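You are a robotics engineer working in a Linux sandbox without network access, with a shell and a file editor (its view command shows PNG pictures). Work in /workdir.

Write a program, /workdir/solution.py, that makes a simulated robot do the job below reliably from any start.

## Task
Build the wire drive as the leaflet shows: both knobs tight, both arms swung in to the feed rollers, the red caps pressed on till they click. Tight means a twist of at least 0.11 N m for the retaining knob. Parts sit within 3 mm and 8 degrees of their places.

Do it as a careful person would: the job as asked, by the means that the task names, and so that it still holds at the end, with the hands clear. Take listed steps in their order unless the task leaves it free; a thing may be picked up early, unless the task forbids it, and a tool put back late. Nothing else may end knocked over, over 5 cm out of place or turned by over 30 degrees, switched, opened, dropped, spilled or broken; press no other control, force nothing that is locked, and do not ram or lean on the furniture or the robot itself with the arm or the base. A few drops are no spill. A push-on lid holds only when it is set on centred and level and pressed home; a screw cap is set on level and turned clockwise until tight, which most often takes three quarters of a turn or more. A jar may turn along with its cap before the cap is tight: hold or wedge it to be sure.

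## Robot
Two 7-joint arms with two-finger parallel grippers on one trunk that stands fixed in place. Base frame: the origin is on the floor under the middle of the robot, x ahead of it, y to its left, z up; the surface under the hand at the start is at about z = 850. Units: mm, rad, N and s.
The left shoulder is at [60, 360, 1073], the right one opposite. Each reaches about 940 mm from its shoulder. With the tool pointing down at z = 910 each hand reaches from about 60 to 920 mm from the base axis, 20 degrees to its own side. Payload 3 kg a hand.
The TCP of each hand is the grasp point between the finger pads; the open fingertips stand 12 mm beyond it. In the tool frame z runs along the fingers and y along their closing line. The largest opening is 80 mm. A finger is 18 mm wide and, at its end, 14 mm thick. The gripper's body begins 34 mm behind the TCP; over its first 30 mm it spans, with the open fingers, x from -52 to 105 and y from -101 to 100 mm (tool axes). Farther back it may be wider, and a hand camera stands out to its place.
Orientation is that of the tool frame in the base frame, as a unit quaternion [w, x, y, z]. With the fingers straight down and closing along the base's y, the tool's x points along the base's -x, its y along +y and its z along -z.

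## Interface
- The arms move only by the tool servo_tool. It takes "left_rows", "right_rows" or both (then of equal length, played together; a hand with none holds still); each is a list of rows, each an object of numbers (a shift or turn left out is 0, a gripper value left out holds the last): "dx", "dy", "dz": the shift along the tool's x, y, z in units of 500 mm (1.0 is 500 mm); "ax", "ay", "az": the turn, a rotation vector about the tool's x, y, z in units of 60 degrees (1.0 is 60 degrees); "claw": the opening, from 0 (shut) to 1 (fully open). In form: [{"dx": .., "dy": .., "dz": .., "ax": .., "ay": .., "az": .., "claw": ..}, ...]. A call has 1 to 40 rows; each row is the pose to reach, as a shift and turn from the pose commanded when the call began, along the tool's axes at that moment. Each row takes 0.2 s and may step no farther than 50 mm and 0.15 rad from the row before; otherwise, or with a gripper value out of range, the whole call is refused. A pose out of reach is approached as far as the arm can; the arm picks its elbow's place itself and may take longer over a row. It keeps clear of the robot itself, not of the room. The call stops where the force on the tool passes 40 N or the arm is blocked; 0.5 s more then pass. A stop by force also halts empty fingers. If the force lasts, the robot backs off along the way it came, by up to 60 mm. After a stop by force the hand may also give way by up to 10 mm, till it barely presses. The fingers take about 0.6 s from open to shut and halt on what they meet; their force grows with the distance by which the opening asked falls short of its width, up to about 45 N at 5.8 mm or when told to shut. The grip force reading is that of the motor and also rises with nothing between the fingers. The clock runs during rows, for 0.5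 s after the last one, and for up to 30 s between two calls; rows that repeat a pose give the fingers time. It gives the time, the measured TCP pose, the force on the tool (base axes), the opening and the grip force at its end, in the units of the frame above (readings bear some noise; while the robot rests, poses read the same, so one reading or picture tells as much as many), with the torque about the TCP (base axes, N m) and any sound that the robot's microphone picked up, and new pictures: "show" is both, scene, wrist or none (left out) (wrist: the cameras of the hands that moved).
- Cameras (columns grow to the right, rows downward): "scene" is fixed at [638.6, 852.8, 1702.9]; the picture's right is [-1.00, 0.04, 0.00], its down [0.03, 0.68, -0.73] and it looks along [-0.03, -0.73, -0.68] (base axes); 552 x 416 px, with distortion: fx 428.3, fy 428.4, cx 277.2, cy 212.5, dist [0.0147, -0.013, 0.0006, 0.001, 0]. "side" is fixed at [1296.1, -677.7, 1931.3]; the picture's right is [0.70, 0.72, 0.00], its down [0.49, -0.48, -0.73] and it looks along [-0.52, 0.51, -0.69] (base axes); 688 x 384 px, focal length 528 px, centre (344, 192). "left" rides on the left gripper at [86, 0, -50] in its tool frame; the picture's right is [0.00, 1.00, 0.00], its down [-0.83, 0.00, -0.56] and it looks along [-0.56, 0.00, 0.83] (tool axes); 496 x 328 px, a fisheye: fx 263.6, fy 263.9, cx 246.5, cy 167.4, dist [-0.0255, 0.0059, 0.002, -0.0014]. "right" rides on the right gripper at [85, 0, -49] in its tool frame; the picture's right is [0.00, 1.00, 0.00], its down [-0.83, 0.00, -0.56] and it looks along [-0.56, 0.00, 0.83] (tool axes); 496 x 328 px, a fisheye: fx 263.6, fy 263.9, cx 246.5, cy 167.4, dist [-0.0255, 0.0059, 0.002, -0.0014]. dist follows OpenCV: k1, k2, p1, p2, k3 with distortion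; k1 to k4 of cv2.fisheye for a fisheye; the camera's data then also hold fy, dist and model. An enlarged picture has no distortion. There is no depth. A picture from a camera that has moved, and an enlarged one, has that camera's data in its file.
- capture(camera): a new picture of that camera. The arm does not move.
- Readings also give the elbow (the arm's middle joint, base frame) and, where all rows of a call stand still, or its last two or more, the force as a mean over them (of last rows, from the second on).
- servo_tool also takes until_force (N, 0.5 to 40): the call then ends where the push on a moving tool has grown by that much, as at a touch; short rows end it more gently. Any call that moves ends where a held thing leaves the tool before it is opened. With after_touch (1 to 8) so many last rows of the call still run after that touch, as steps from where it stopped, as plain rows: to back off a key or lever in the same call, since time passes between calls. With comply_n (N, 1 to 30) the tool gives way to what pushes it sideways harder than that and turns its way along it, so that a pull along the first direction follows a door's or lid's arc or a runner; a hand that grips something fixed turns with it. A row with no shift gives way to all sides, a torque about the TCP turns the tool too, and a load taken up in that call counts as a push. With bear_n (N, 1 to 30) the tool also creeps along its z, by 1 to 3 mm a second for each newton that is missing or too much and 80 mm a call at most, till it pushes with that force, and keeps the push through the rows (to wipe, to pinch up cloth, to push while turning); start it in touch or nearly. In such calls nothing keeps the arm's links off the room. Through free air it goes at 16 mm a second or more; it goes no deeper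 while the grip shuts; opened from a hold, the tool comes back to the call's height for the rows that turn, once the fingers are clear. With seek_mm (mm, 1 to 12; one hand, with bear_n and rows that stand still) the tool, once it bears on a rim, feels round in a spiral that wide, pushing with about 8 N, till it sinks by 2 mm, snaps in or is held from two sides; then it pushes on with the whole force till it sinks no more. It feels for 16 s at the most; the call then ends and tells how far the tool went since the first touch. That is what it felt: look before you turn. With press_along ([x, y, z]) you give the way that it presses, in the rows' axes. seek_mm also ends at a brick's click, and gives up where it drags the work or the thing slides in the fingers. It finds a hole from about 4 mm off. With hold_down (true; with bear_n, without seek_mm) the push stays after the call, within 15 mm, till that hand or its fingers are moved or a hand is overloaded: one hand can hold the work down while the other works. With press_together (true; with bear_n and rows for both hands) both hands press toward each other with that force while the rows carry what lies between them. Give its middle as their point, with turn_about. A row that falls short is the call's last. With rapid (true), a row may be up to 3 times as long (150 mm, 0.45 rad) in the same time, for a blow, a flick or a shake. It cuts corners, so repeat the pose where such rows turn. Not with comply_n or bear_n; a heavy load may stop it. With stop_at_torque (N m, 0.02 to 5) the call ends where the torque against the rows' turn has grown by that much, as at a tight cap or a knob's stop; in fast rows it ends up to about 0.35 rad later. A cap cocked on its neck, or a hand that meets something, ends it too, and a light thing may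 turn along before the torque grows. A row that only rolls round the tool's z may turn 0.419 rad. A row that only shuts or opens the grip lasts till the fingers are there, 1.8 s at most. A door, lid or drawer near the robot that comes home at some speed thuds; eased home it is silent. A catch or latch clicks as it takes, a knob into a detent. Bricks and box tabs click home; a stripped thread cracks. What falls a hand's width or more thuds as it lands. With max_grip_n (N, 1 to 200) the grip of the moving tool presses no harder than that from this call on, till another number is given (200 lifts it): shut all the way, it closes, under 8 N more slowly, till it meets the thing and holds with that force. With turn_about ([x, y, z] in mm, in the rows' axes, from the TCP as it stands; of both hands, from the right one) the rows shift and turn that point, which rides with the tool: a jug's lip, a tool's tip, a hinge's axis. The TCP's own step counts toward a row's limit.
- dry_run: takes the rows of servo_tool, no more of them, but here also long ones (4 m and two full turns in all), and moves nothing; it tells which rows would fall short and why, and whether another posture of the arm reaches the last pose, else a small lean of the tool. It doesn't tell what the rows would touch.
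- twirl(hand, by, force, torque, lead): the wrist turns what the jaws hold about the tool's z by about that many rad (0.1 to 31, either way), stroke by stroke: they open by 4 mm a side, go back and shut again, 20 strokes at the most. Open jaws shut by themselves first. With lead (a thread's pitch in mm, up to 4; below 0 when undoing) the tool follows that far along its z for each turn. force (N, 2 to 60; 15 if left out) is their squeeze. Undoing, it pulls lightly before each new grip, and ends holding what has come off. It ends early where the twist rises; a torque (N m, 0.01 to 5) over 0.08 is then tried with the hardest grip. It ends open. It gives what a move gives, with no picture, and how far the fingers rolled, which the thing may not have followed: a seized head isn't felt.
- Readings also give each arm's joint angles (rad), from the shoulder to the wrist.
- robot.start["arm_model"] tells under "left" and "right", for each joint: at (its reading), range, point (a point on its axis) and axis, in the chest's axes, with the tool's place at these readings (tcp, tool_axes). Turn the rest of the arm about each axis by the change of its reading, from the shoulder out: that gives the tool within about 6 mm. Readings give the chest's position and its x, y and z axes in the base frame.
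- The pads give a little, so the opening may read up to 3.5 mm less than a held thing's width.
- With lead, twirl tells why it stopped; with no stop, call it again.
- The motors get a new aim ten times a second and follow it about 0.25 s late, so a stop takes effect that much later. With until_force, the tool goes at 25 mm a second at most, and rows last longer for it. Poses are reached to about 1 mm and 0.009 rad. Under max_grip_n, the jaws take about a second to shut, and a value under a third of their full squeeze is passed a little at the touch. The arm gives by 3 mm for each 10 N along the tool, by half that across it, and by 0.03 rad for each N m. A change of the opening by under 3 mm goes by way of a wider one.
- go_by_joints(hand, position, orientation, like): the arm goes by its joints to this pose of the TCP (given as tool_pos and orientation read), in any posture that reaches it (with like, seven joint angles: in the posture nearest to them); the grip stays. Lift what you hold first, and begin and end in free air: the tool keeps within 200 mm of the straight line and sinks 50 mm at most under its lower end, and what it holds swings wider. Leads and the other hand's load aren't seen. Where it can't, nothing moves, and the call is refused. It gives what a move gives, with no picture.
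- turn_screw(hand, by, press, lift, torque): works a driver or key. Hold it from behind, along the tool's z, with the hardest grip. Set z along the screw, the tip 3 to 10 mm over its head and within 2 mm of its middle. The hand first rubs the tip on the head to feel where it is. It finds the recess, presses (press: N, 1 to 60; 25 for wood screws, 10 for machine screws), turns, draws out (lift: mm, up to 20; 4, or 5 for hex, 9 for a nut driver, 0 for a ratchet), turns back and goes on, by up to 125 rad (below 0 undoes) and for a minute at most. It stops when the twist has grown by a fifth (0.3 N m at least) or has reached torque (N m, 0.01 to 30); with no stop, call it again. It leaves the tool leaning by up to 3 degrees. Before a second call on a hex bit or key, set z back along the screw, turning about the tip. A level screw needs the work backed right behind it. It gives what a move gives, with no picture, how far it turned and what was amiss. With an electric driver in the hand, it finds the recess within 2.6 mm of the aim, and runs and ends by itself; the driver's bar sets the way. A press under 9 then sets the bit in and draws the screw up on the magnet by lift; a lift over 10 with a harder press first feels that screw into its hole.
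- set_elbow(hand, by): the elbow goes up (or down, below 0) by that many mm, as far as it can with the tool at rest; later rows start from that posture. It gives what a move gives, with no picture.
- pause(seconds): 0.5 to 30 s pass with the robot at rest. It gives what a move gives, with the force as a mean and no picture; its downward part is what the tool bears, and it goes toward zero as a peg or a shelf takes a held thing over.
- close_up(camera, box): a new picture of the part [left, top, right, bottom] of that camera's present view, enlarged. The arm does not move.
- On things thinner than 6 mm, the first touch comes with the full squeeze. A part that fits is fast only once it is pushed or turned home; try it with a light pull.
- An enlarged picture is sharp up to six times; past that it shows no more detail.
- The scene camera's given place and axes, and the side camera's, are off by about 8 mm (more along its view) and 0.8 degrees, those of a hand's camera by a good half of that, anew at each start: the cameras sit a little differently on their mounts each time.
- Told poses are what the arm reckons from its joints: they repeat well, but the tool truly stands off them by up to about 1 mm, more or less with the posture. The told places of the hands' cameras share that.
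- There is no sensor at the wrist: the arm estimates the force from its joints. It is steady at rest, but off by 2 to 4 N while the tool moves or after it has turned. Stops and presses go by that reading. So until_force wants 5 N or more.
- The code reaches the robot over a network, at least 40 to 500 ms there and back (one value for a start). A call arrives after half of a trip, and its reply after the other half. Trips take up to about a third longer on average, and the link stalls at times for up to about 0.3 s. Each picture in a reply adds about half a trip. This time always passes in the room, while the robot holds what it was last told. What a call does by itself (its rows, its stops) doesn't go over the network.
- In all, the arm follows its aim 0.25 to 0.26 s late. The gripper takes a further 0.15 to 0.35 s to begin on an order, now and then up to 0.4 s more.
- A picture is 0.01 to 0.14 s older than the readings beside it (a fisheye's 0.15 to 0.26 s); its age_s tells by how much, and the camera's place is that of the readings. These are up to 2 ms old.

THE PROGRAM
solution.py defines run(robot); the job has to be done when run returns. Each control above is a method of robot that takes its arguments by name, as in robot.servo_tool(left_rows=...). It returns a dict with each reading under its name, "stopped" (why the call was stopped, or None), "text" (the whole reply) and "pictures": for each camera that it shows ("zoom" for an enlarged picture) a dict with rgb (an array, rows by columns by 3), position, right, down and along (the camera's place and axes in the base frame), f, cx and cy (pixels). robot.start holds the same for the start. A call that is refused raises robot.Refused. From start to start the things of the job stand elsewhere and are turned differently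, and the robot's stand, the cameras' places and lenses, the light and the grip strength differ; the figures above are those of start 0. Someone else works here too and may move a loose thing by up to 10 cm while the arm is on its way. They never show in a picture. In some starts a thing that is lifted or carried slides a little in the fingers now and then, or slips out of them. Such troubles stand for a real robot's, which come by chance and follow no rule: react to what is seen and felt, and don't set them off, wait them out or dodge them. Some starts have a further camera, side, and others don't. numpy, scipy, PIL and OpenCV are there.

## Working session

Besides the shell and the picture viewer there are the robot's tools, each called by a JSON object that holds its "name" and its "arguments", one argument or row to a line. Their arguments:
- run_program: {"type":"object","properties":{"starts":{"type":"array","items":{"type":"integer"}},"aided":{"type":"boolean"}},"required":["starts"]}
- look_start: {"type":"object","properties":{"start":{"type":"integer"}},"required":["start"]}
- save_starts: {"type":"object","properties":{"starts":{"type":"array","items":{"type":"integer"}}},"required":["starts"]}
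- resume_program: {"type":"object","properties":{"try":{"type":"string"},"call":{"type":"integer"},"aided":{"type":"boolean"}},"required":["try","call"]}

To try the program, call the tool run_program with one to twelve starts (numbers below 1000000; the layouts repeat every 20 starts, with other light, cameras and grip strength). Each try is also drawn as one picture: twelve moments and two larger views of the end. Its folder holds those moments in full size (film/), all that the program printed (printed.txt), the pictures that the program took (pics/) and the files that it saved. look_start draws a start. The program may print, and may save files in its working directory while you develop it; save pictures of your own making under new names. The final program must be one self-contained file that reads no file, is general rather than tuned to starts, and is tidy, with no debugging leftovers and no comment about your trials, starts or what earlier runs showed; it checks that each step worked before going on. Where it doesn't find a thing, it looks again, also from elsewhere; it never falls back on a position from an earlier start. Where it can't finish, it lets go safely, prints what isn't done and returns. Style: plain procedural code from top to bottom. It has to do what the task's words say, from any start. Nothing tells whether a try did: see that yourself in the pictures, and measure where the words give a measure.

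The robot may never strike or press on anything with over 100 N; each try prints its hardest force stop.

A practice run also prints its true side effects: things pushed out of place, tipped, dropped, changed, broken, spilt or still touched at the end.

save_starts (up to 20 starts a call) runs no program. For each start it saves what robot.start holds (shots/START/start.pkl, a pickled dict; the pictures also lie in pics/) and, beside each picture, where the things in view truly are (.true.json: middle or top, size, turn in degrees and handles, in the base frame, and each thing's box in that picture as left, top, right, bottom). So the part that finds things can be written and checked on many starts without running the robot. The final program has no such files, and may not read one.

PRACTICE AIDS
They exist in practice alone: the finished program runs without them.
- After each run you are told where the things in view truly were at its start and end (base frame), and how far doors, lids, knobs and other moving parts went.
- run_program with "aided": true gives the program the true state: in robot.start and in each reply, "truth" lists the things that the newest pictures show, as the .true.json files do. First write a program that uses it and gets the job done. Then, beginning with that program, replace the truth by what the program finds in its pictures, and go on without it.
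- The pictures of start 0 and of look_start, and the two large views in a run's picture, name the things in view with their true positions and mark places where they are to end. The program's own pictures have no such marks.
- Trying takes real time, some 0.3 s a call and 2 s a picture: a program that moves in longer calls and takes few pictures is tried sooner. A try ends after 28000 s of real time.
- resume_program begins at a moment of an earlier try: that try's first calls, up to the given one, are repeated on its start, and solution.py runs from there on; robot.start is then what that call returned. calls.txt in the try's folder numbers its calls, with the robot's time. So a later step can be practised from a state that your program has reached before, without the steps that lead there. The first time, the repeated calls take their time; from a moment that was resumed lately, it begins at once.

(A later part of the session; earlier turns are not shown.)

```bash
cd /workdir && wc -l src/* && ls runs dev
```

```text
   15 src/00_head.py
   78 src/10_math.py
  142 src/20_shapes.py
  161 src/30_things.py
  163 src/40_fit.py
   65 src/45_scan.py
  201 src/50_robot.py
  118 src/55_room.py
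  105 src/60_calibrate.py
  304 src/65_find.py
  183 src/70_plan.py
  115 src/75_handle.py
  156 src/80_install.py
   88 src/90_run.py
 1894 total
dev:
a.py
b.py
build.py
c.py
cal.py
d.py
data.py
dbg.py
det.py
e.py
exa.py
geo.py
hooks.py
lib.py
miss.py
miss2.py
miss3.py
mk.py
mont.py
plan.py
plan2.py
see.py
show.py
t_calib.py
t_full.py
t_phys.py
t_phys2.py
t_phys3.py
t_phys4.py
t_phys5.py
t_phys6.py
t_phys7.py
t_survey.py
t_survey2.py
tri.py
truth_all.py
why.py
x_base.py
zfit.py
zfit2.py

runs:
002_start0
003_start0
004_start0
005_start0
006_start21
006_start26
006_start31
006_start32
007_start26
007_start32
008_start0
008_start17
009_start0
010_start0
011_start0
012_start0
013_start41
013_start42
013_start43
013_start44
013_start45
013_start46
013_start47
013_start48
013_start51
013_start52
013_start53
013_start58
014_start0
015_start0
016_start61
016_start62
016_start63
016_start64
016_start66
016_start67
016_start68
016_start69
016_start70
016_start71
016_start72
016_start73
017_start0
017_start17
018_start1
018_start11
018_start12
018_start2
018_start3
018_start4
018_start5
018_start6
018_start7
019_start11
020_start24
020_start25
020_start27
020_start28
020_start29
020_start30
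020_start33
020_start34
020_start35
021_start27
```

```bash
cd /workdir && cat src/00_head* src/10_math* src/50_robot* src/55_room*
```

```text
"""Builds the wire drive of the leaflet.

The hand cameras are calibrated on the housing. Each part is then found by its edges, picked up, turned the right
way up if need be, measured in the fingers, put on its pins and checked. Lengths are in mm, angles in degrees.
"""
import contextlib
import itertools

import cv2
import numpy as np
from scipy import ndimage
from scipy.optimize import least_squares
from scipy.spatial.transform import Rotation


# ---------------------------------------------------------------- poses

def rot(vector):
    return cv2.Rodrigues(np.asarray(vector, float))[0]


def rotvec(matrix):
    return Rotation.from_matrix(matrix).as_rotvec()


def rx(degrees):
    return rot([np.radians(degrees), 0, 0])


def ry(degrees):
    return rot([0, np.radians(degrees), 0])


def rz(degrees):
    return rot([0, 0, np.radians(degrees)])


def unit(v):
    v = np.asarray(v, float)
    return v / np.maximum(np.linalg.norm(v, axis=-1, keepdims=True), 1e-9)


def norm(v):
    return float(np.linalg.norm(v))


def frame(place=(0, 0, 0), axes=None):
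    """A pose as a 4 x 4 matrix."""
    T = np.eye(4)
    T[:3, 3] = place
    if axes is not None:
        T[:3, :3] = axes
    return T


def inv(T):
    return frame(-T[:3, :3].T @ T[:3, 3], T[:3, :3].T)


def apply(T, points):
    return np.asarray(points, float) @ T[:3, :3].T + T[:3, 3]


def shifted(T, by):
    return frame(by) @ T


def turned(T, axes, about=None):
    """The pose T turned by a rotation of the outer frame about a point (its own origin if none)."""
    about = T[:3, 3] if about is None else np.asarray(about, float)
    return frame(about - axes @ about, axes) @ T


def angle(a, b):
    return float(np.degrees(np.arccos(np.clip(unit(a) @ unit(b), -1, 1))))


def heading(v):
    return float(np.degrees(np.arctan2(v[1], v[0])))


def wrap(degrees, period=360.0):
    return (degrees + period / 2) % period - period / 2


def swing(a, b):
    """The least rotation that takes direction a to direction b."""
    axis = np.cross(a, b)
    if norm(axis) < 1e-9:
        axis = np.cross(a, [0.6, 0.8, 0.01])
    return rot(unit(axis) * np.radians(angle(a, b)))


# ---------------------------------------------------------------- the robot

DOWN = np.diag([-1.0, 1.0, -1.0])
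SIDE = {'left': 1, 'right': -1}
OTHER = {'left': 'right', 'right': 'left'}
bot = {}


class Trouble(Exception):
    """A step did not work out; the caller may look again and retry."""


def connect(robot):
    bot.update(robot=robot, reading=robot.start, lens={}, mount={}, heard='')
    for hand in SIDE:
        lens = bot['lens'][hand] = robot.start['pictures'][hand]
        axes = Rotation.from_matrix(np.array([lens['right'], lens['down'], lens['along']], float).T).as_matrix()
        bot['mount'][hand] = inv(tool(hand)) @ frame(lens['position'], axes)


def call(name, **arguments):
    try:
        reply = getattr(bot['robot'], name)(**arguments)
    except bot['robot'].Refused as refusal:
        raise Trouble(f'{name} was refused: {refusal}')
    if 'left_tool_pos' in reply:
        bot['reading'] = reply
    bot['heard'] += ' '.join(line for line in reply['text'].splitlines() if line.startswith('heard'))
    return reply


def tool(hand):
    w, x, y, z = bot['reading'][hand + '_orientation']
    return frame(bot['reading'][hand + '_tool_pos'], Rotation.from_quat([x, y, z, w]).as_matrix())


def gap(hand):
    return bot['reading'][hand + '_finger_gap']


def force(hand):
    return np.array(bot['reading'][hand + '_contact_force'])


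def joints(hand):
    return np.array(bot['reading'][hand + '_joint angles'])


def shoulder(hand):
    return np.add(bot['reading']['chest position'], bot['robot'].start['arm_model'][hand]['point'][0])


def forward(hand, angles):
    """The tool's pose at these joint angles, and each joint's axis and place."""
    model = bot['robot'].start['arm_model'][hand]
    R, t = np.eye(3), np.array(bot['reading']['chest position'], float)
    axes, places = [], []
    for axis, point, turn in zip(np.array(model['axis']), np.array(model['point']), angles - model['at']):
        axes.append(R @ axis)
        places.append(R @ point + t)
        R = R @ rot(axis * turn)
        t = places[-1] - R @ point
    return frame(R @ model['tcp'] + t, R @ np.array(model['tool_axes']).T), np.array(axes), np.array(places)


def solve(hand, goal):
    """Joint angles with the elbow up that put the tool at goal with room to spare, or None."""
    low, high = np.array(bot['robot'].start['arm_model'][hand]['range']).T
    low, high = low + [0.1, 0.1, 0.1, 0.5, 0.1, 0.15, 0.12], high - 0.12
    if norm(goal[:3, 3] - 207 * goal[:3, 2] - shoulder(hand)) > 810:
        return None
    angles = np.array([0, 0, 0, 1.8, 0, 1.3, 0.0])
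    for step in range(30):
        T, axes, places = forward(hand, angles)
        if step < 3:
            level = goal[:3, 0] @ swing(T[:3, 2], goal[:3, 2]) @ T[:3, :2]
            angles[6] += np.arctan2(level[1], level[0]) * np.sign(axes[6] @ T[:3, 2])
            T, axes, places = forward(hand, angles)
        miss = np.r_[goal[:3, 3] - T[:3, 3], 300 * cv2.Rodrigues(goal[:3, :3] @ T[:3, :3].T)[0].ravel()]
        if norm(miss) < 1.5:
            middle = (low[6] + high[6]) / 2
            angles[6] = middle + wrap(angles[6] - middle, 2 * np.pi)
            return angles if low[6] < angles[6] < high[6] else None
        J = np.vstack([np.cross(axes, T[:3, 3] - places).T, 300 * axes.T]) * [1, 1, 0.5, 1, 1, 1, 1]
        change = J.T @ np.linalg.solve(J @ J.T + 400 * np.eye(6), miss * min(1, 250 / norm(miss)))
        angles += change * [1, 1, 0.5, 1, 1, 1, 1]
        angles[:6] = np.clip(angles[:6], low[:6], high[:6])
    return None


def split_turn(hand, goal):
    """The lean (a rotation vector) and the roll about the tool (rad) that lead to goal within the wrist's range."""
    now = tool(hand)[:3, :3]
    lean = swing(now[:, 2], goal[:3, 2])
    level = goal[:3, 0] @ lean @ now[:, :2]
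    roll = np.arctan2(level[1], level[0])
    angles = solve(hand, goal) if abs(roll) > 0.8 else None
    if angles is not None:
        wanted = (angles[6] - joints(hand)[6]) * np.sign(forward(hand, angles)[1][6] @ goal[:3, 2])
        roll = wanted + wrap(roll - wanted, 2 * np.pi)
    return rotvec(lean), roll


def path(hand, goal, speed):
    """Poses, one for each row, on a straight line to goal; speed is in mm a second."""
    start = tool(hand)
    lean, roll = split_turn(hand, goal)
    shift = goal[:3, 3] - start[:3, 3]
    count = int(np.ceil(max(norm(shift) / (0.2 * speed), np.hypot(norm(lean), roll) / min(0.135, speed / 500), 1)))
    steps = np.ones(count) if count < 2 else np.r_[0.5, np.ones(count - 1), 0.45, 0.15]
    return [frame(start[:3, 3] + s * shift, rot(s * lean) @ start[:3, :3] @ rot([0, 0, s * roll]))
            for s in np.cumsum(steps) / steps.sum()]


def play(hand, poses, opening=None, **options):
    """Takes the tool through poses, in as many calls as that needs; ends at a stop."""
    for first in range(0, len(poses), 22 if len(poses) > 26 else 26):
        back, rows = inv(tool(hand)), []
        for pose in poses[first:first + (22 if len(poses) > 26 else 26)]:
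            step = back @ pose
            numbers = np.r_[step[:3, 3] / 500, rotvec(step[:3, :3]) / np.radians(60)]
            rows.append(dict(zip(('dx', 'dy', 'dz', 'ax', 'ay', 'az'), map(float, numbers))))
            if opening is not None:
                rows[-1]['claw'] = float(np.clip(opening / 80, 0, 1))
        reply = call('servo_tool', **{hand + '_rows': rows}, **options)
        if reply['stopped']:
            break
    return reply


def go(hand, goal, speed=220, opening=None, **options):
    """A straight move through free air, with time at its end to come to rest."""
    for _ in range(2):
        reply = play(hand, path(hand, goal, speed) + [goal], opening, **options)
        miss = inv(goal) @ tool(hand)
        if reply['stopped']:
            break
        if norm(miss[:3, 3]) < 4 and norm(rotvec(miss[:3, :3])) < 0.04:
            return
    raise Trouble(f'the {hand} hand did not get there: {reply["stopped"] or "it fell short"}')


def settle(hand, goal, speed=60):
    """A short move that is corrected until the tool reads as wanted."""
    for _ in range(3):
        go(hand, goal, speed)
        if norm(tool(hand)[:3, 3] - goal[:3, 3]) < 0.25:
            break


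def feel(hand, goal, push, **options):
    """A slow straight move that ends at a touch; tells whether it did."""
    return bool(play(hand, path(hand, goal, options.pop('speed', 18)), until_force=push, **options)['stopped'])


def grip(hand, opening, rows=2, **options):
    return play(hand, [tool(hand)] * rows, opening, **options)


def camera(hand):
    return tool(hand) @ bot['mount'][hand]


def aimed(hand, point, away, yaw, tilt, above=5.0):
    """The tool's pose, turned by yaw and tilted by tilt, whose camera has point that far away and so many degrees
    above the middle of its picture. With a tilt of 34 the camera looks straight down."""
    axes = rz(yaw) @ ry(tilt) @ DOWN
    mount = bot['mount'][hand]
    ray = axes @ mount[:3, :3] @ rx(above)[:, 2]
    return frame(np.asarray(point, float) - away * ray - axes @ mount[:3, 3], axes)


def zoom(hand, point, radius):
    """An enlarged picture of a ball of that radius (mm) about a point."""
    lens = bot['lens'][hand]
    v = apply(inv(camera(hand)), point)
    off = np.arctan2(np.hypot(v[0], v[1]), v[2])
    bent = off * (1 + np.polyval(list(lens['dist'])[::-1] + [0], off ** 2))
    middle = lens['f'] * bent * unit(v[:2]) + [lens['cx'], lens['cy']]
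    half = max(lens['f'] * np.arctan(radius / norm(v)), 20)
    size = np.array(lens['rgb'].shape[1::-1])
    corners = np.r_[np.clip(middle - half, 0, size - 30), np.clip(middle + half, 30, size)]
    picture = call('close_up', camera=hand, box=[int(round(c)) for c in corners])['pictures']['zoom']
    return dict(rgb=np.asarray(picture['rgb']), tool=tool(hand), cam=camera(hand), f=picture['f'],
                mid=np.array([picture['cx'], picture['cy']]) - 0.5, screens=moved(finger_solids(gap(hand)), tool(hand)),
                point=np.array(point, float), radius=radius)


def mosaic(hand, point, radius):
    """The same, twice as fine: blended from four enlarged pictures."""
    cam, size = camera(hand), 1000
    v = apply(inv(cam), point)
    f = size / 2 * v[2] / radius
    mid, rgb = size / 2 - f * v[:2] / v[2], 0
    for i, j in itertools.product((-1, 1), (-1, 1)):
        piece = zoom(hand, apply(cam, v + radius / 2 * np.array([i, j, 0])), 0.56 * radius)
        into = np.c_[f / piece['f'] * np.eye(2), mid - f / piece['f'] * piece['mid']]
        columns, rows = (np.clip(0.5 + side * (np.arange(size) - size / 2) / 40, 0, 1) for side in (i, j))
        share = np.outer(rows, columns).astype(np.float32)[..., None]
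        rgb = rgb + share * cv2.warpAffine(piece['rgb'], into, (size, size), borderMode=cv2.BORDER_REPLICATE)
    return dict(piece, rgb=rgb.astype(np.uint8), f=f, mid=mid, point=np.array(point, float), radius=radius)
# ---------------------------------------------------------------- the hand's shape and the room around it

TIP = 12.0
NOMINAL_TABLE = 850.0
world = dict(housing=None, bench=None, boards=[], loose=[], fitted=[], held=None, placed={}, fast=set(), failed=[])


def finger_solids(opening):
    solids = []
    for T in (frame([0, opening / 2, 0]), frame([0, -opening / 2, 0], rz(180))):
        solids += [box([-9, 0, -6], [9, 14.5, TIP], T), box([-10, 9, -16], [10, 21, -6], T), box([-10.5, 11, -34], [10.5, 26.5, -16], T)]
    return solids


def skin(lo, hi, step):
    """Points all over the faces of a box."""
    grid = np.stack(np.meshgrid(*(np.linspace(a, b, int(np.ceil((b - a) / step)) + 1) for a, b in zip(lo, hi))), -1).reshape(-1, 3)
    return grid[((grid == lo) | (grid == hi)).any(1)]


FINGER = np.vstack([skin([-9, 0, -6], [9, 14.5, TIP], 3.7), skin([-10, 9, -15], [10, 20.5, -11], 5),
                    skin([-10.5, 12, -32], [10.5, 26.5, -22], 5.3)])
BODY = np.vstack([skin([-22, -101, -50], [22, 101, -34], 12), skin([-31, -102, -100], [31, 102, -75], 35),
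                  skin([-52, -18, -77], [-29, 18, -41], 12), skin([-45, -45, -200], [45, 45, -107], 45),
                  apply(frame([89, 0, -64], ry(-34)), skin([-13, -13, -13], [13, 13, 13], 13)), [[65, 0, -70], [45, 0, -80]]])


def finger_points(opening):
    one = FINGER + [0, opening / 2, 0]
    return np.vstack([one, one * [1, -1, 1]])


def table_level():
    return NOMINAL_TABLE if world['housing'] is None else world['housing'][2, 3] - PLATE_HEIGHT


def solids_of(part):
    return moved(SHAPES[part['kind']]['solids'], part['T'])


def middle_of(part):
    return apply(part['T'], SHAPES[part['kind']]['middle'])


def seat_of(site):
    return world['housing'] @ site['seat']


def move_housing(T):
    for part in world['fitted']:
        part['T'] = T @ inv(world['housing']) @ part['T']
    world['housing'] = T


def tackle():
    """The table and what stands round the working area: fixture, leaflet, torch, and the linear axis with its carriage."""
    on_table = frame([*world['bench'][:2, 3], table_level()], world['bench'][:3, :3])
    return moved([box([-900, -1500, -99], [900, 1500, 0]), box([222, -1500, 0], [900, 1500, 45]), box([238, -175, 0], [900, -80, 110]),
                  box([385, -40, 0], [900, 450, 270]), box([180, -1500, 0], [900, -505, 55]), box([90, -1500, 0], [900, -640, 80]),
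                  box([-900, 472, 0], [900, 1500, 22]), box([-900, 555, 0], [900, 1500, 130]), box([150, 550, 0], [900, 1500, 250])], on_table)


def can_take(hand, T):
    """Whether the arm can put the tool at a pose with its wrist and forearm clear of the tackle."""
    angles = solve(hand, T)
    if angles is None:
        return False
    elbow, wrist = forward(hand, angles)[2][3:5]
    spine = np.vstack([np.linspace(elbow, wrist, 7), apply(T, [[0, 0, -190], [0, 0, -255]])])
    return world['bench'] is None or distance(tackle(), spine).min() > 70


def obstacles(without=None):
    """All that the hand must keep off: the tackle, the housing, the boards and the parts."""
    solids = tackle() + moved(HOUSING['solids'], world['housing'])
    for T in world['boards']:
        solids += moved(BOARD['solids'], T)
    for part in world['loose'] + world['fitted']:
        if part is not without:
            solids += solids_of(part)
    return solids


def near(solids, point, reach):
    return [solid for solid in solids if distance([solid], np.array([point]))[0] < reach]


def room_for(T, opening, solids):
    """How much room (mm) the hand has at a pose; its body asks for 4 mm more than its fingers do."""
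    return min(distance(solids, apply(T, finger_points(opening))).min(), distance(solids, apply(T, BODY)).min() - 4)


def backed(T, by):
    """The pose T drawn back along the tool."""
    return T @ frame([0, 0, -by])


def travel(hand, goal, opening=None):
    """Goes up, across above everything on the table, and down to goal."""
    start = tool(hand)
    droop = max(-(BODY @ T[2, :3]).min() for T in [start] + path(hand, goal, 400))
    level = table_level() + 135 + max(droop + 10, 0)
    ends = [frame([*T[:2, 3], max(T[2, 3], level)], T[:3, :3]) for T in (start, goal)]
    if norm(goal[:2, 3] - start[:2, 3]) > 8 or norm(rotvec(goal[:3, :3] @ start[:3, :3].T)) > 0.15:
        if ends[0][2, 3] > start[2, 3] + 3:
            go(hand, ends[0], 120)
        if ends[1][2, 3] > goal[2, 3] + 3:
            go(hand, ends[1], opening=opening)
    go(hand, goal, opening=opening)


def park(hand):
    """Takes a hand out of the other's way, back into its easy posture."""
    home = frame([400, 390 * SIDE[hand], 1200], DOWN)
    if norm(tool(hand)[:3, 3] - home[:3, 3]) > 20:
        if tool(hand)[2, 3] < 1080:
            go(hand, shifted(tool(hand), [0, 0, 60]), 120)
        go(hand, home)
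```

```bash
cd /workdir && cat src/60_calibrate* src/65_find*
```

```text
# ---------------------------------------------------------------- the housing, and the hand cameras' true mounts

def bearing(hand, point):
    return heading(np.asarray(point)[:2] - shoulder(hand)[:2])


def aim_at(hand, point, away, turn=0, tilt=15):
    """Takes the camera to a point, turned so far from the arm's bearing or as near to that as it can."""
    park(OTHER[hand])
    solids = obstacles() if world['housing'] is not None else []
    for more_turn, more_tilt in (0, 0), (0, -15), (-45, 0), (45, 0), (-90, 0), (-90, -15), (-180, 0), (-180, -20), (0, -30):
        view = aimed(hand, point, away, bearing(hand, point) + turn + more_turn, tilt + more_tilt)
        if can_take(hand, view) and room_for(view, 80, solids) > 20:
            return travel(hand, view, 80)
    raise Trouble(f'the {hand} camera cannot get to {np.round(point[:2])}')


def look(hand, point, radius, *view):
    aim_at(hand, point, *view)
    return (mosaic if 100 < radius < 200 else zoom)(hand, point, radius)


def find_housing(first_turn=0):
    """The housing's rough pose, from the first of several views that shows it."""
    poses = np.array([frame(axes=rz(yaw)) for yaw in range(0, 360, 3)])
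    views = ('left', 610, 20), ('right', 610, -20), ('left', 610, 260), ('right', 610, -260), ('left', 440, 20), ('right', 780, -20)
    for turn, (hand, x, y) in itertools.product((first_turn, first_turn - 60), views):
        spot, fits = np.array([x, y, table_level() + PLATE_HEIGHT]), []
        with contextlib.suppress(Trouble):
            pic = look(hand, spot, 250, 380, turn, 12)
            for _, T in scan(from_above(pic, spot, 330, 3), HOUSING, poses, spot, 220, 4):
                for start in T, turned(T, rz(180)):
                    fits.append(fit(HOUSING, start, [pic], [8, 6, 5, 4, 3, 2, 2], (start, np.diag([0, 0, 0, 1e5, 1e5, 0])), 'rough'))
            T = max(fits, key=lambda T: merit(HOUSING, T, [pic], 1.5, 'rough'))
            if merit(HOUSING, T, [pic], 1.5, 'rough') > 330:
                return frame(T[:3, 3], rz(heading(T[:3, 0])))
    raise Trouble('the housing is not in sight')


def solve_mount(hand, pics, plate_level=None):
    """Finds the mount and the housing's place with which all pictures of the housing agree."""
    told, start = bot['mount'][hand], world['housing']

    def unpack(x):
        return told @ frame(x[:3], rot(x[3:6])), turned(shifted(start, x[6:9]), rot([0, 0, x[9]]))

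    def misses(x, seen):
        mount, housing = unpack(x)
        rows = [w * (((apply(inv(T @ mount) @ housing, on_housing) - in_camera) * across).sum(1) - miss)
                for T, on_housing, in_camera, across, miss, w in seen]
        return np.concatenate(rows + [0.01 * x[:3], x[3:6], [0 if plate_level is None else 2 * (housing[2, 3] - plate_level)]])

    x = np.zeros(10)
    for reaches, edges, spread in (([14, 12, 10, 8, 6, 4, 3, 2], 'rough', (-12, 0, 12)), ([6, 4, 3, 2, 1.5], 'rough', (0,)),
                                   ([1.5, 1, 0.7], 'edges', (0,)), ([1, 0.7], 'edges', (0,))):
        mount, housing = unpack(x)
        seen = []
        for pic in pics:
            pic['cam'] = pic['tool'] @ mount
            fits = [fit(HOUSING, shifted(housing, [dx, dy, 0]), [pic], reaches, edges=edges) for dx in spread for dy in spread]
            T = max(fits, key=lambda T: merit(HOUSING, T, [pic], reaches[-1], edges))
            points, across, miss, good, weight = match(HOUSING, T, pic, reaches[-1], edges)
            seen.append((pic['tool'], apply(inv(T), points), apply(inv(pic['cam']), points), across @ pic['cam'][:3, :3], miss,
                         np.sqrt(good * weight / max(good @ weight, 1))))
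        best = least_squares(misses, x, x_scale=[1, 1, 1, 0.005, 0.005, 0.005, 1, 1, 1, 0.005], args=(seen,))
        x = best.x
    if np.sqrt(2 * best.cost / len(pics)) > 0.6:
        raise Trouble(f'the pictures of the {hand} hand do not agree')
    bot['mount'][hand], world['housing'] = unpack(x)


def calibrate(hand, turn):
    """Looks at the housing from all round and touches its plate."""
    park(OTHER[hand])
    middle, pics = world['housing'][:3, 3], []
    ahead = bearing(hand, middle) + turn
    for yaw, tilt, lean, aside in ((90, 5, 0, 0), (90, 5, 25, 0), (0, 8, 0, -75), (0, 8, 0, 75), (-90, 5, 25, 0),
                                   (-90, 5, 0, -75), (-180, 5, 0, 0), (-180, 34, 0, 0)):
        view = turned(aimed(hand, middle, 235, ahead + yaw, tilt), rz(ahead) @ ry(-lean) @ rz(-ahead), middle) @ frame([0, aside, 0])
        if can_take(hand, view):
            (go if pics else travel)(hand, view, opening=80)
            pics.append(zoom(hand, middle, 140))
    solve_mount(hand, pics)
    spot = frame(apply(world['housing'], [-48, (75 + turn / 3) * SIDE[hand], TIP]), rz(ahead - 90) @ DOWN)
    travel(hand, shifted(spot, [0, 0, 45]), 0)
    go(hand, shifted(spot, [0, 0, 8]), 60)
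    if not feel(hand, shifted(spot, [0, 0, -7]), 5, speed=8):
        raise Trouble('the plate was not felt')
    level = tool(hand)[2, 3] - TIP - 0.4  # after a touch the hand gives way a little
    go(hand, shifted(spot, [0, 0, 90]), 120, 80)
    solve_mount(hand, pics, level)


def get_bearings():
    """Finds the housing and calibrates both cameras on it."""
    for attempt in range(4):
        try:
            world['housing'] = world['bench'] = find_housing(-30 * attempt)
            for hand in SIDE:
                calibrate(hand, 12 * attempt)
            world['bench'] = world['housing']
            return
        except Trouble as trouble:
            print(f'cameras: {trouble}')
    raise Trouble('the cameras could not be calibrated')


# ---------------------------------------------------------------- finding the boards and the parts

DOUBTFUL, SURE = 18.0, 42.0
FLAT = np.diag([0, 0, 1e3, 1e8, 1e8, 0])
COUNT = {'arm': 2, 'inlet guide': 1, 'middle guide': 1, 'pinion': 1, 'gear': 2, 'roller': 2, 'knob': 2, 'cap': 2}


def is_round(kind):
    return SHAPES[kind]['period'] < 90


def tinted(rgb, colour):
    r, g, b = np.moveaxis(rgb.astype(np.float32), -1, 0)
    if colour == 'red':
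        return (r > 1.08 * np.maximum(g, b) + 10) & (r - g > 1.7 * (g - b))
    if colour == 'green':
        return (g > 1.06 * r + 6) & (g > 1.04 * b + 6)
    if colour == 'blue':
        return (b > 1.15 * r + 8) & (b > 1.03 * g + 2) | (b > 240) & (b > r + 15) & (b > g - 5)
    if colour == 'brass':
        return (b < 0.92 * g - 4) & (r > 0.95 * g) & (r < 1.6 * g)
    return np.ptp([r, g, b], axis=0) < 0.18 * g + 10


def colour_share(kind, T, pics):
    """How much of the part's main body has its colour in the pictures."""
    shape = SHAPES[kind]
    _, into, half = shape['solids'][0]
    points = apply(T @ inv(into), np.array(list(itertools.product((-0.55, 0, 0.55), repeat=3))) * half + [0, 0, 0.4 * half[2]])
    return np.mean([tinted(sample(pic['rgb'], project(pic, points)[0][None]), shape['colour']).mean() for pic in pics])


def ground():
    """What loose parts can lie on."""
    return [box([-900, -1500, -99], [900, 1500, 0], shifted(world['housing'], [0, 0, -PLATE_HEIGHT]))] + [
        solid for T in world['boards'] for solid in moved(BOARD['solids'], T)] + moved(HOUSING['solids'], world['housing'])


def at_rest(kind, T, solids, slack):
    """Whether a part could lie so: it sinks into nothing, and what it touches lies round its middle."""
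    points = apply(T, SHAPES[kind]['edges'][::2, :3])
    gaps = distance(solids, points)
    feet = (points[gaps < slack] - apply(T, SHAPES[kind]['middle'])) @ np.array([rz(a)[0] for a in range(0, 360, 45)]).T
    return gaps.min() > -slack and len(feet) > 0 and feet.max(0).min() > -slack


def leanings(steepest, step):
    """Turns that lean a thing every way, about step degrees apart, in three bands of steepness."""
    return [[rot(np.radians(a) * rz(b)[:, 0]) for a in band for b in np.linspace(0, 360, round(360 * np.sin(np.radians(a)) / step), False)]
            for band in np.array_split(np.arange(step, steepest, step), 3)]


def resting_poses(kind, spot, half, fine):
    """Groups of poses in which a part may lie with its middle near a spot: flat on each level, and leaning."""
    shape, table = SHAPES[kind], table_level()
    reach = np.abs(shape['edges'][:, :3] - shape['middle']).max() + half
    levels, outward = [table], []
    for T, size, level in [(T, BOARD_SIZE[:2] / 2, T[2, 3] + BOARD_SIZE[2]) for T in world['boards']] + [
            (world['housing'], PLATE_SIZE / 2, table + PLATE_HEIGHT)]:
        place = apply(inv(T), spot)[:2]
        beyond = np.abs(place) - size
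        if beyond.max() < half:
            levels = [level] + levels * bool(beyond.max() > -half)
        if beyond.max() < reach and T is not world['housing']:
            ways = [T[:3, i] * np.sign(place[i]) for i in (0, 1) if beyond[i] > -reach + 10]
            outward += ways + ([unit(ways[0] + ways[1])] if len(ways) == 2 else [])
    if fine:
        bands = leanings(58, 7) if is_round(kind) else leanings(40, 13)
    else:
        askew, steep = ((-30, 0, 30), (14, 23, 32, 41, 50)) if is_round(kind) else ((0,), (14, 28))
        bands = [[rot(np.radians(a) * rz(b + 90) @ way) for a in steep for b in askew for way in outward]] * bool(outward)
    spins = [rz(shape['period'] * k / 3) for k in range(3 if fine and is_toothed(shape) else 1)]
    groups = [(rest['axes'], level) for level in levels for rest in shape['rests']]
    groups += [([lean @ axes for lean in leans for axes in rest['axes']], table if outward else levels[0])
               for leans in bands for rest in shape['rests'] if rest['leans']]
    for turns, level in groups:
        poses = np.tile(np.eye(4), (len(turns) * len(spins), 1, 1))
        poses[:, :3, :3] = [axes @ spin for axes in turns for spin in spins]
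        poses[:, :2, 3] = -(poses[:, :2, :3] @ shape['middle'])
        poses[:, 2, 3] = level - spot[2] - lowest(shape['solids'], poses)
        yield poses


def guesses(view, kind, spot, half, fine=False):
    """Rough poses of a part near a spot that its edges and colour in a view speak for, as (merit, pose)."""
    shape, found = SHAPES[kind], []
    u, v = project(view, spot)[0].astype(int)
    n = int((half + (45 if kind == 'arm' else 10)) * view['f'] / (view['cam'][2, 3] - spot[2]))
    if tinted(view['rgb'][max(v - n, 0):v + n:4, max(u - n, 0):u + n:4], shape['colour']).sum() > 20:
        solids = near(ground(), spot, half + 90)
        pattern = shape['edges' if fine and is_toothed(shape) else 'pattern']
        for poses in resting_poses(kind, spot, half, fine):
            found += [(score, T) for score, T in scan(view, dict(shape, pattern=pattern), poses, spot, half, 1 + (not fine) + 2 * (kind == 'arm'))
                      if score > 5 and colour_share(kind, T, [view]) > 0.3 and (fine or at_rest(kind, T, solids, 6))]
    return found


def showing(pics, point, count):
    """The pictures that have a point nearest their middle."""
    off = [np.abs(2 * project(pic, point)[0] / pic['rgb'].shape[1::-1] - 1).max() for pic in pics]
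    return [pics[i] for i in np.argsort(off)[:count] if off[i] < max(0.9, min(off) + 0.01)]


def clash(a, b):
    return norm(middle_of(a) - middle_of(b)) < 100 and min(
        distance(solids_of(p), apply(q['T'], np.vstack([SHAPES[q['kind']]['edges'][::5, :3] * 0.9, SHAPES[q['kind']]['middle']]))).min()
        for p, q in ((a, b), (b, a))) < -2


def judge(shape, T, pics, reach):
    """A pose's merit and the share of its edges found, where each picture may be a little off by itself."""
    rates = []
    for pic in pics:
        along = pic['cam'][:3, 2]
        weight = np.diag([0.3] * 3 + [1e6] * 3)
        weight[:3, :3] += 10 * np.outer(along, along)
        eased = fit(shape, T, [pic], [2.5, 1.8, 1.2, 0.8, reach], (T, weight))
        rates.append(rate(shape, eased, [pic], reach))
    share, length = np.array(rates).T
    return float(np.mean((share - 0.2) * length)), float(share.mean())


def discount_known(pic):
    """The picture, with the edges of the boards and of the housing's plate set aside, and all that the housing hides."""
    known = np.zeros(pic['rgb'].shape[:2], np.uint8)
    rims = [(T, BOARD_SIZE[:2] / 2, z) for T in world['boards'] for z in (15.5, 0)] + [(world['housing'], PLATE_SIZE / 2, -0.5)]
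    for T, (x, y), z in rims:
        corners = apply(T, [[-x, -y, z], [x, -y, z], [x, y, z], [-x, y, z]])
        for a, b in zip(corners, np.roll(corners, 1, 0)):
            pixels, depth = project(pic, np.linspace(a, b, 30))
            if depth.max() > 100 and (z != 0 or np.cross(b - a, pic['cam'][:3, 3] - a)[2] > 0):
                width = 2.6 * pic['f'] / norm(pic['point'] - pic['cam'][:3, 3])
                cv2.polylines(known, [pixels[depth > 100].round().astype(np.int32)], False, 1, round(width))
    return dict(pic, known=known, screens=pic['screens'] + moved(HOUSING['solids'], shifted(world['housing'], [0, 0, -1.5])))


def examine(kind, pics, spot, half):
    """The likeliest part of that kind within half (mm) of a spot in pictures, or None."""
    shape, fits = SHAPES[kind], []
    pics = [discount_known(pic) for pic in pics]
    solids = near(ground(), spot, half + 90) + [solid for part in world['loose'] + world['fitted'] for solid in solids_of(part)
                                                if half + 8 < norm(middle_of(part)[:2] - spot[:2]) < 150]

    def as_part(T):
        score, share = judge(shape, T, pics, 0.5)
        doubt = (1 if at_rest(kind, T, solids, 5) else 0.5) * (1 if colour_share(kind, T, pics) > 0.3 else 0.4)
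        return dict(kind=kind, T=T, merit=min(score, score * doubt), share=share)

    for pic in pics:
        view = from_above(pic, spot, half + 65, 1.2) if kind == 'arm' else from_above(pic, spot, half + 42, 0.9)
        for _, start in sorted(guesses(view, kind, spot, half, True), key=lambda guess: -guess[0])[:10]:
            fits.append(as_part(refine(shape, start, [pic], np.diag([0, 0, 3, 300, 300, 0]), 1.5 if is_round(kind) else 3.5, 0.5)))
    if fits:
        best = max(fits, key=lambda part: part['merit'])['T']
        starts = [best] + [best @ turned(np.eye(4), flip, shape['middle']) for flip in shape['flips']]
        fits = [as_part(refine(shape, start, pics, np.diag([0, 0, 2, 100, 100, 0]), 1.5, 0.6)) for start in starts]
    return max((part for part in fits if part['share'] > 0.3 and part['merit'] > DOUBTFUL), key=lambda part: part['merit'], default=None)


def note(part):
    """Adds a part to the loose ones, unless a surer one takes up its place; drops those whose place it takes."""
    rivals = [other for other in world['loose'] + world['fitted'] if clash(part, other)]
    if all(other['merit'] < part['merit'] for other in rivals):
        for other in rivals:
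            forget(other)
        world['loose'].append(part)


def forget(part):
    world['loose'] = [other for other in world['loose'] if other is not part]


def missing(kind):
    return sum(part['kind'] == kind and part['merit'] > SURE for part in world['loose'] + world['fitted']) < COUNT[kind]


def detect(pics, kinds):
    """Notes the parts of these kinds that pictures of the table show."""
    hints = {kind: [] for kind in kinds}
    for pic in pics:
        middle, n = pic['point'], round(pic['radius'] / 45)
        view = from_above(discount_known(pic), middle, 1.15 * pic['radius'], 1.2)
        for x, y, kind in itertools.product(np.arange(n) - (n - 1) / 2, np.arange(n) - (n - 1) / 2, kinds):
            hints[kind] += [(score, apply(T, SHAPES[kind]['middle'])) for score, T in guesses(view, kind, middle + [60 * x, 60 * y, 0], 33)]
    for kind, _ in itertools.product(kinds, range(10)):
        taken = [solid for part in world['loose'] + world['fitted'] if part['merit'] > SURE for solid in solids_of(part)]
        left = [hint for hint in hints[kind] if distance(taken, hint[1][None])[0] > 5]
        if left and missing(kind):
            place = max(left, key=lambda hint: hint[0])[1]
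            hints[kind] = [hint for hint in left if norm(hint[1][:2] - place[:2]) > 12]
            for pic in showing(pics, place, 2):
                part = examine(kind, [pic], place, 12)
                if part:
                    note(part)
                    if part['merit'] > SURE:
                        break


def settled(part, pics):
    """The part let down on what it lies on, and squared with that where it lies flat."""
    shape, T = SHAPES[part['kind']], part['T']
    if shape['two_faced'] and T[2, 2] < 0:
        T = T @ turned(np.eye(4), rx(180), shape['middle'])
    up = T[2, :3]
    flats = [[0, 0, 1], [0, 0, -1]] + ([unit(up * [1, 1, 0])] if is_round(part['kind']) else [*np.eye(3)[:2], *-np.eye(3)[:2]])
    flat = max(flats, key=lambda flat: up @ flat)
    lies_flat = angle(up, flat) < 6
    if lies_flat:
        T = turned(T, swing(T[:3, :3] @ flat, [0, 0, 1]), apply(T, shape['middle']))
    drop = min((table_level() + height - lowest(shape['solids'], T) for height in (0, BOARD_SIZE[2], PLATE_HEIGHT)), key=abs)
    T = shifted(T, [0, 0, drop * (abs(drop) < 4)])
    return dict(part, T=fit(shape, T, pics, [1.2, 0.9, 0.6], (T, np.diag([0, 0, 1e4, 1e8, 1e8, 0]))))


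# ---------------------------------------------------------------- searching the table

def hands_for(*points):
    """Both hands, first the one with the shorter reach to these points."""
    return sorted(SIDE, key=lambda hand: max(norm(point[:2] - shoulder(hand)[:2]) for point in points))


def look_by(hands, *view):
    """A picture from the first of these hands that can take it."""
    try:
        return look(hands[0], *view)
    except Trouble:
        return look(hands[1], *view)


def find_board(point):
    """The pose of a parts board near a point."""
    poses = np.array([frame(axes=rz(yaw)) for yaw in range(-90, 90, 2)])
    for turn in 0, -90, 45:
        pic = look_by(hands_for(point), point, 230, 380, turn)
        fits = [fit(BOARD, T, [pic], [6, 4, 3, 2, 1.5], (T, FLAT))
                for _, T in scan(from_above(pic, point, 300, 3), BOARD, poses, point - [0, 0, BOARD_SIZE[2]], 130, 3)]
        T = max(fits, key=lambda T: merit(BOARD, T, [pic], 1.5))
        if merit(BOARD, T, [pic], 1.5) > 150:
            return T
    raise Trouble('no board is there')


def survey(kinds, attempt=0):
    """Pictures the whole working area, each attempt from other places, and notes the boards and parts in it."""
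    level = BOARD_SIZE[2] - PLATE_HEIGHT
    xs, ys = ((-125, 55), (410, 250, 85)) if attempt % 2 == 0 else ((-215, -45, 125), (490, 330, 170, 20))
    boards, pics = [], []
    for side in -1, 1:
        with contextlib.suppress(Trouble):
            boards.append(find_board(apply(world['bench'], [0, 305 * side, level])))
        for i, y in enumerate(ys[::-side]):
            for x in xs[::(-1) ** i]:
                point = apply(world['bench'], [x, y * side, level])
                with contextlib.suppress(Trouble):
                    pics.append(look_by(hands_for(point), point, 130, 300, -60 * (attempt // 2), 18))
    if len(boards) >= len(world['boards']):
        world['boards'] = [fit(BOARD, T, showing(pics, T[:3, 3], 6), [3, 2, 1.5, 1], (T, FLAT)) for T in boards]
    detect(pics, kinds)


def look_around(point):
    """Finds out anew what lies near a point."""
    for part in world['loose']:
        if norm(middle_of(part)[:2] - point[:2]) < 150:
            part['merit'] = min(part['merit'], DOUBTFUL)
    point = np.r_[point[:2], table_level() + BOARD_SIZE[2]]
    detect([look_by(hands_for(point), point, 160, 300, 0, 18)], list(COUNT))


def inspect(part, site):
    """The part as it lies now, from two close pictures; None if it is not there."""
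    kind, point = part['kind'], middle_of(part)
    hands = hands_for(point, seat_of(site)[:3, 3])
    forget(part)
    pics = [look_by(hands, point, 70 if kind == 'arm' else 50, 190, turn, 12) for turn in (0, -90)]
    found = examine(kind, pics, point, 20)
    if found is None or found['share'] < 0.34 or found['merit'] < 30 or any(clash(found, other) for other in world['fitted']):
        return None
    found = dict(settled(found, pics), merit=max(found['merit'], 2 * SURE))
    for other in [other for other in world['loose'] if clash(found, other)]:
        forget(other)
    world['loose'].append(found)
    return found


def find_part(site):
    """A loose part for a site, freshly measured."""
    kind, place = site['kind'], apply(world['housing'], site['seat'][:3, 3] * [1, 3, 1])
    for attempt in range(5):
        if attempt:
            survey([kind], attempt - 1)
        for _ in range(8):
            known = [part for part in world['loose'] if part['kind'] == kind]
            if not known:
                break
            part = min(known, key=lambda part: (-min(part['merit'], SURE), not part.get('handled'), norm(middle_of(part) - place)))
            found = inspect(part, site)
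            if found:
                return found
            if part['merit'] > SURE:
                look_around(middle_of(part))
    raise Trouble(f'no {kind} is to be found')
```

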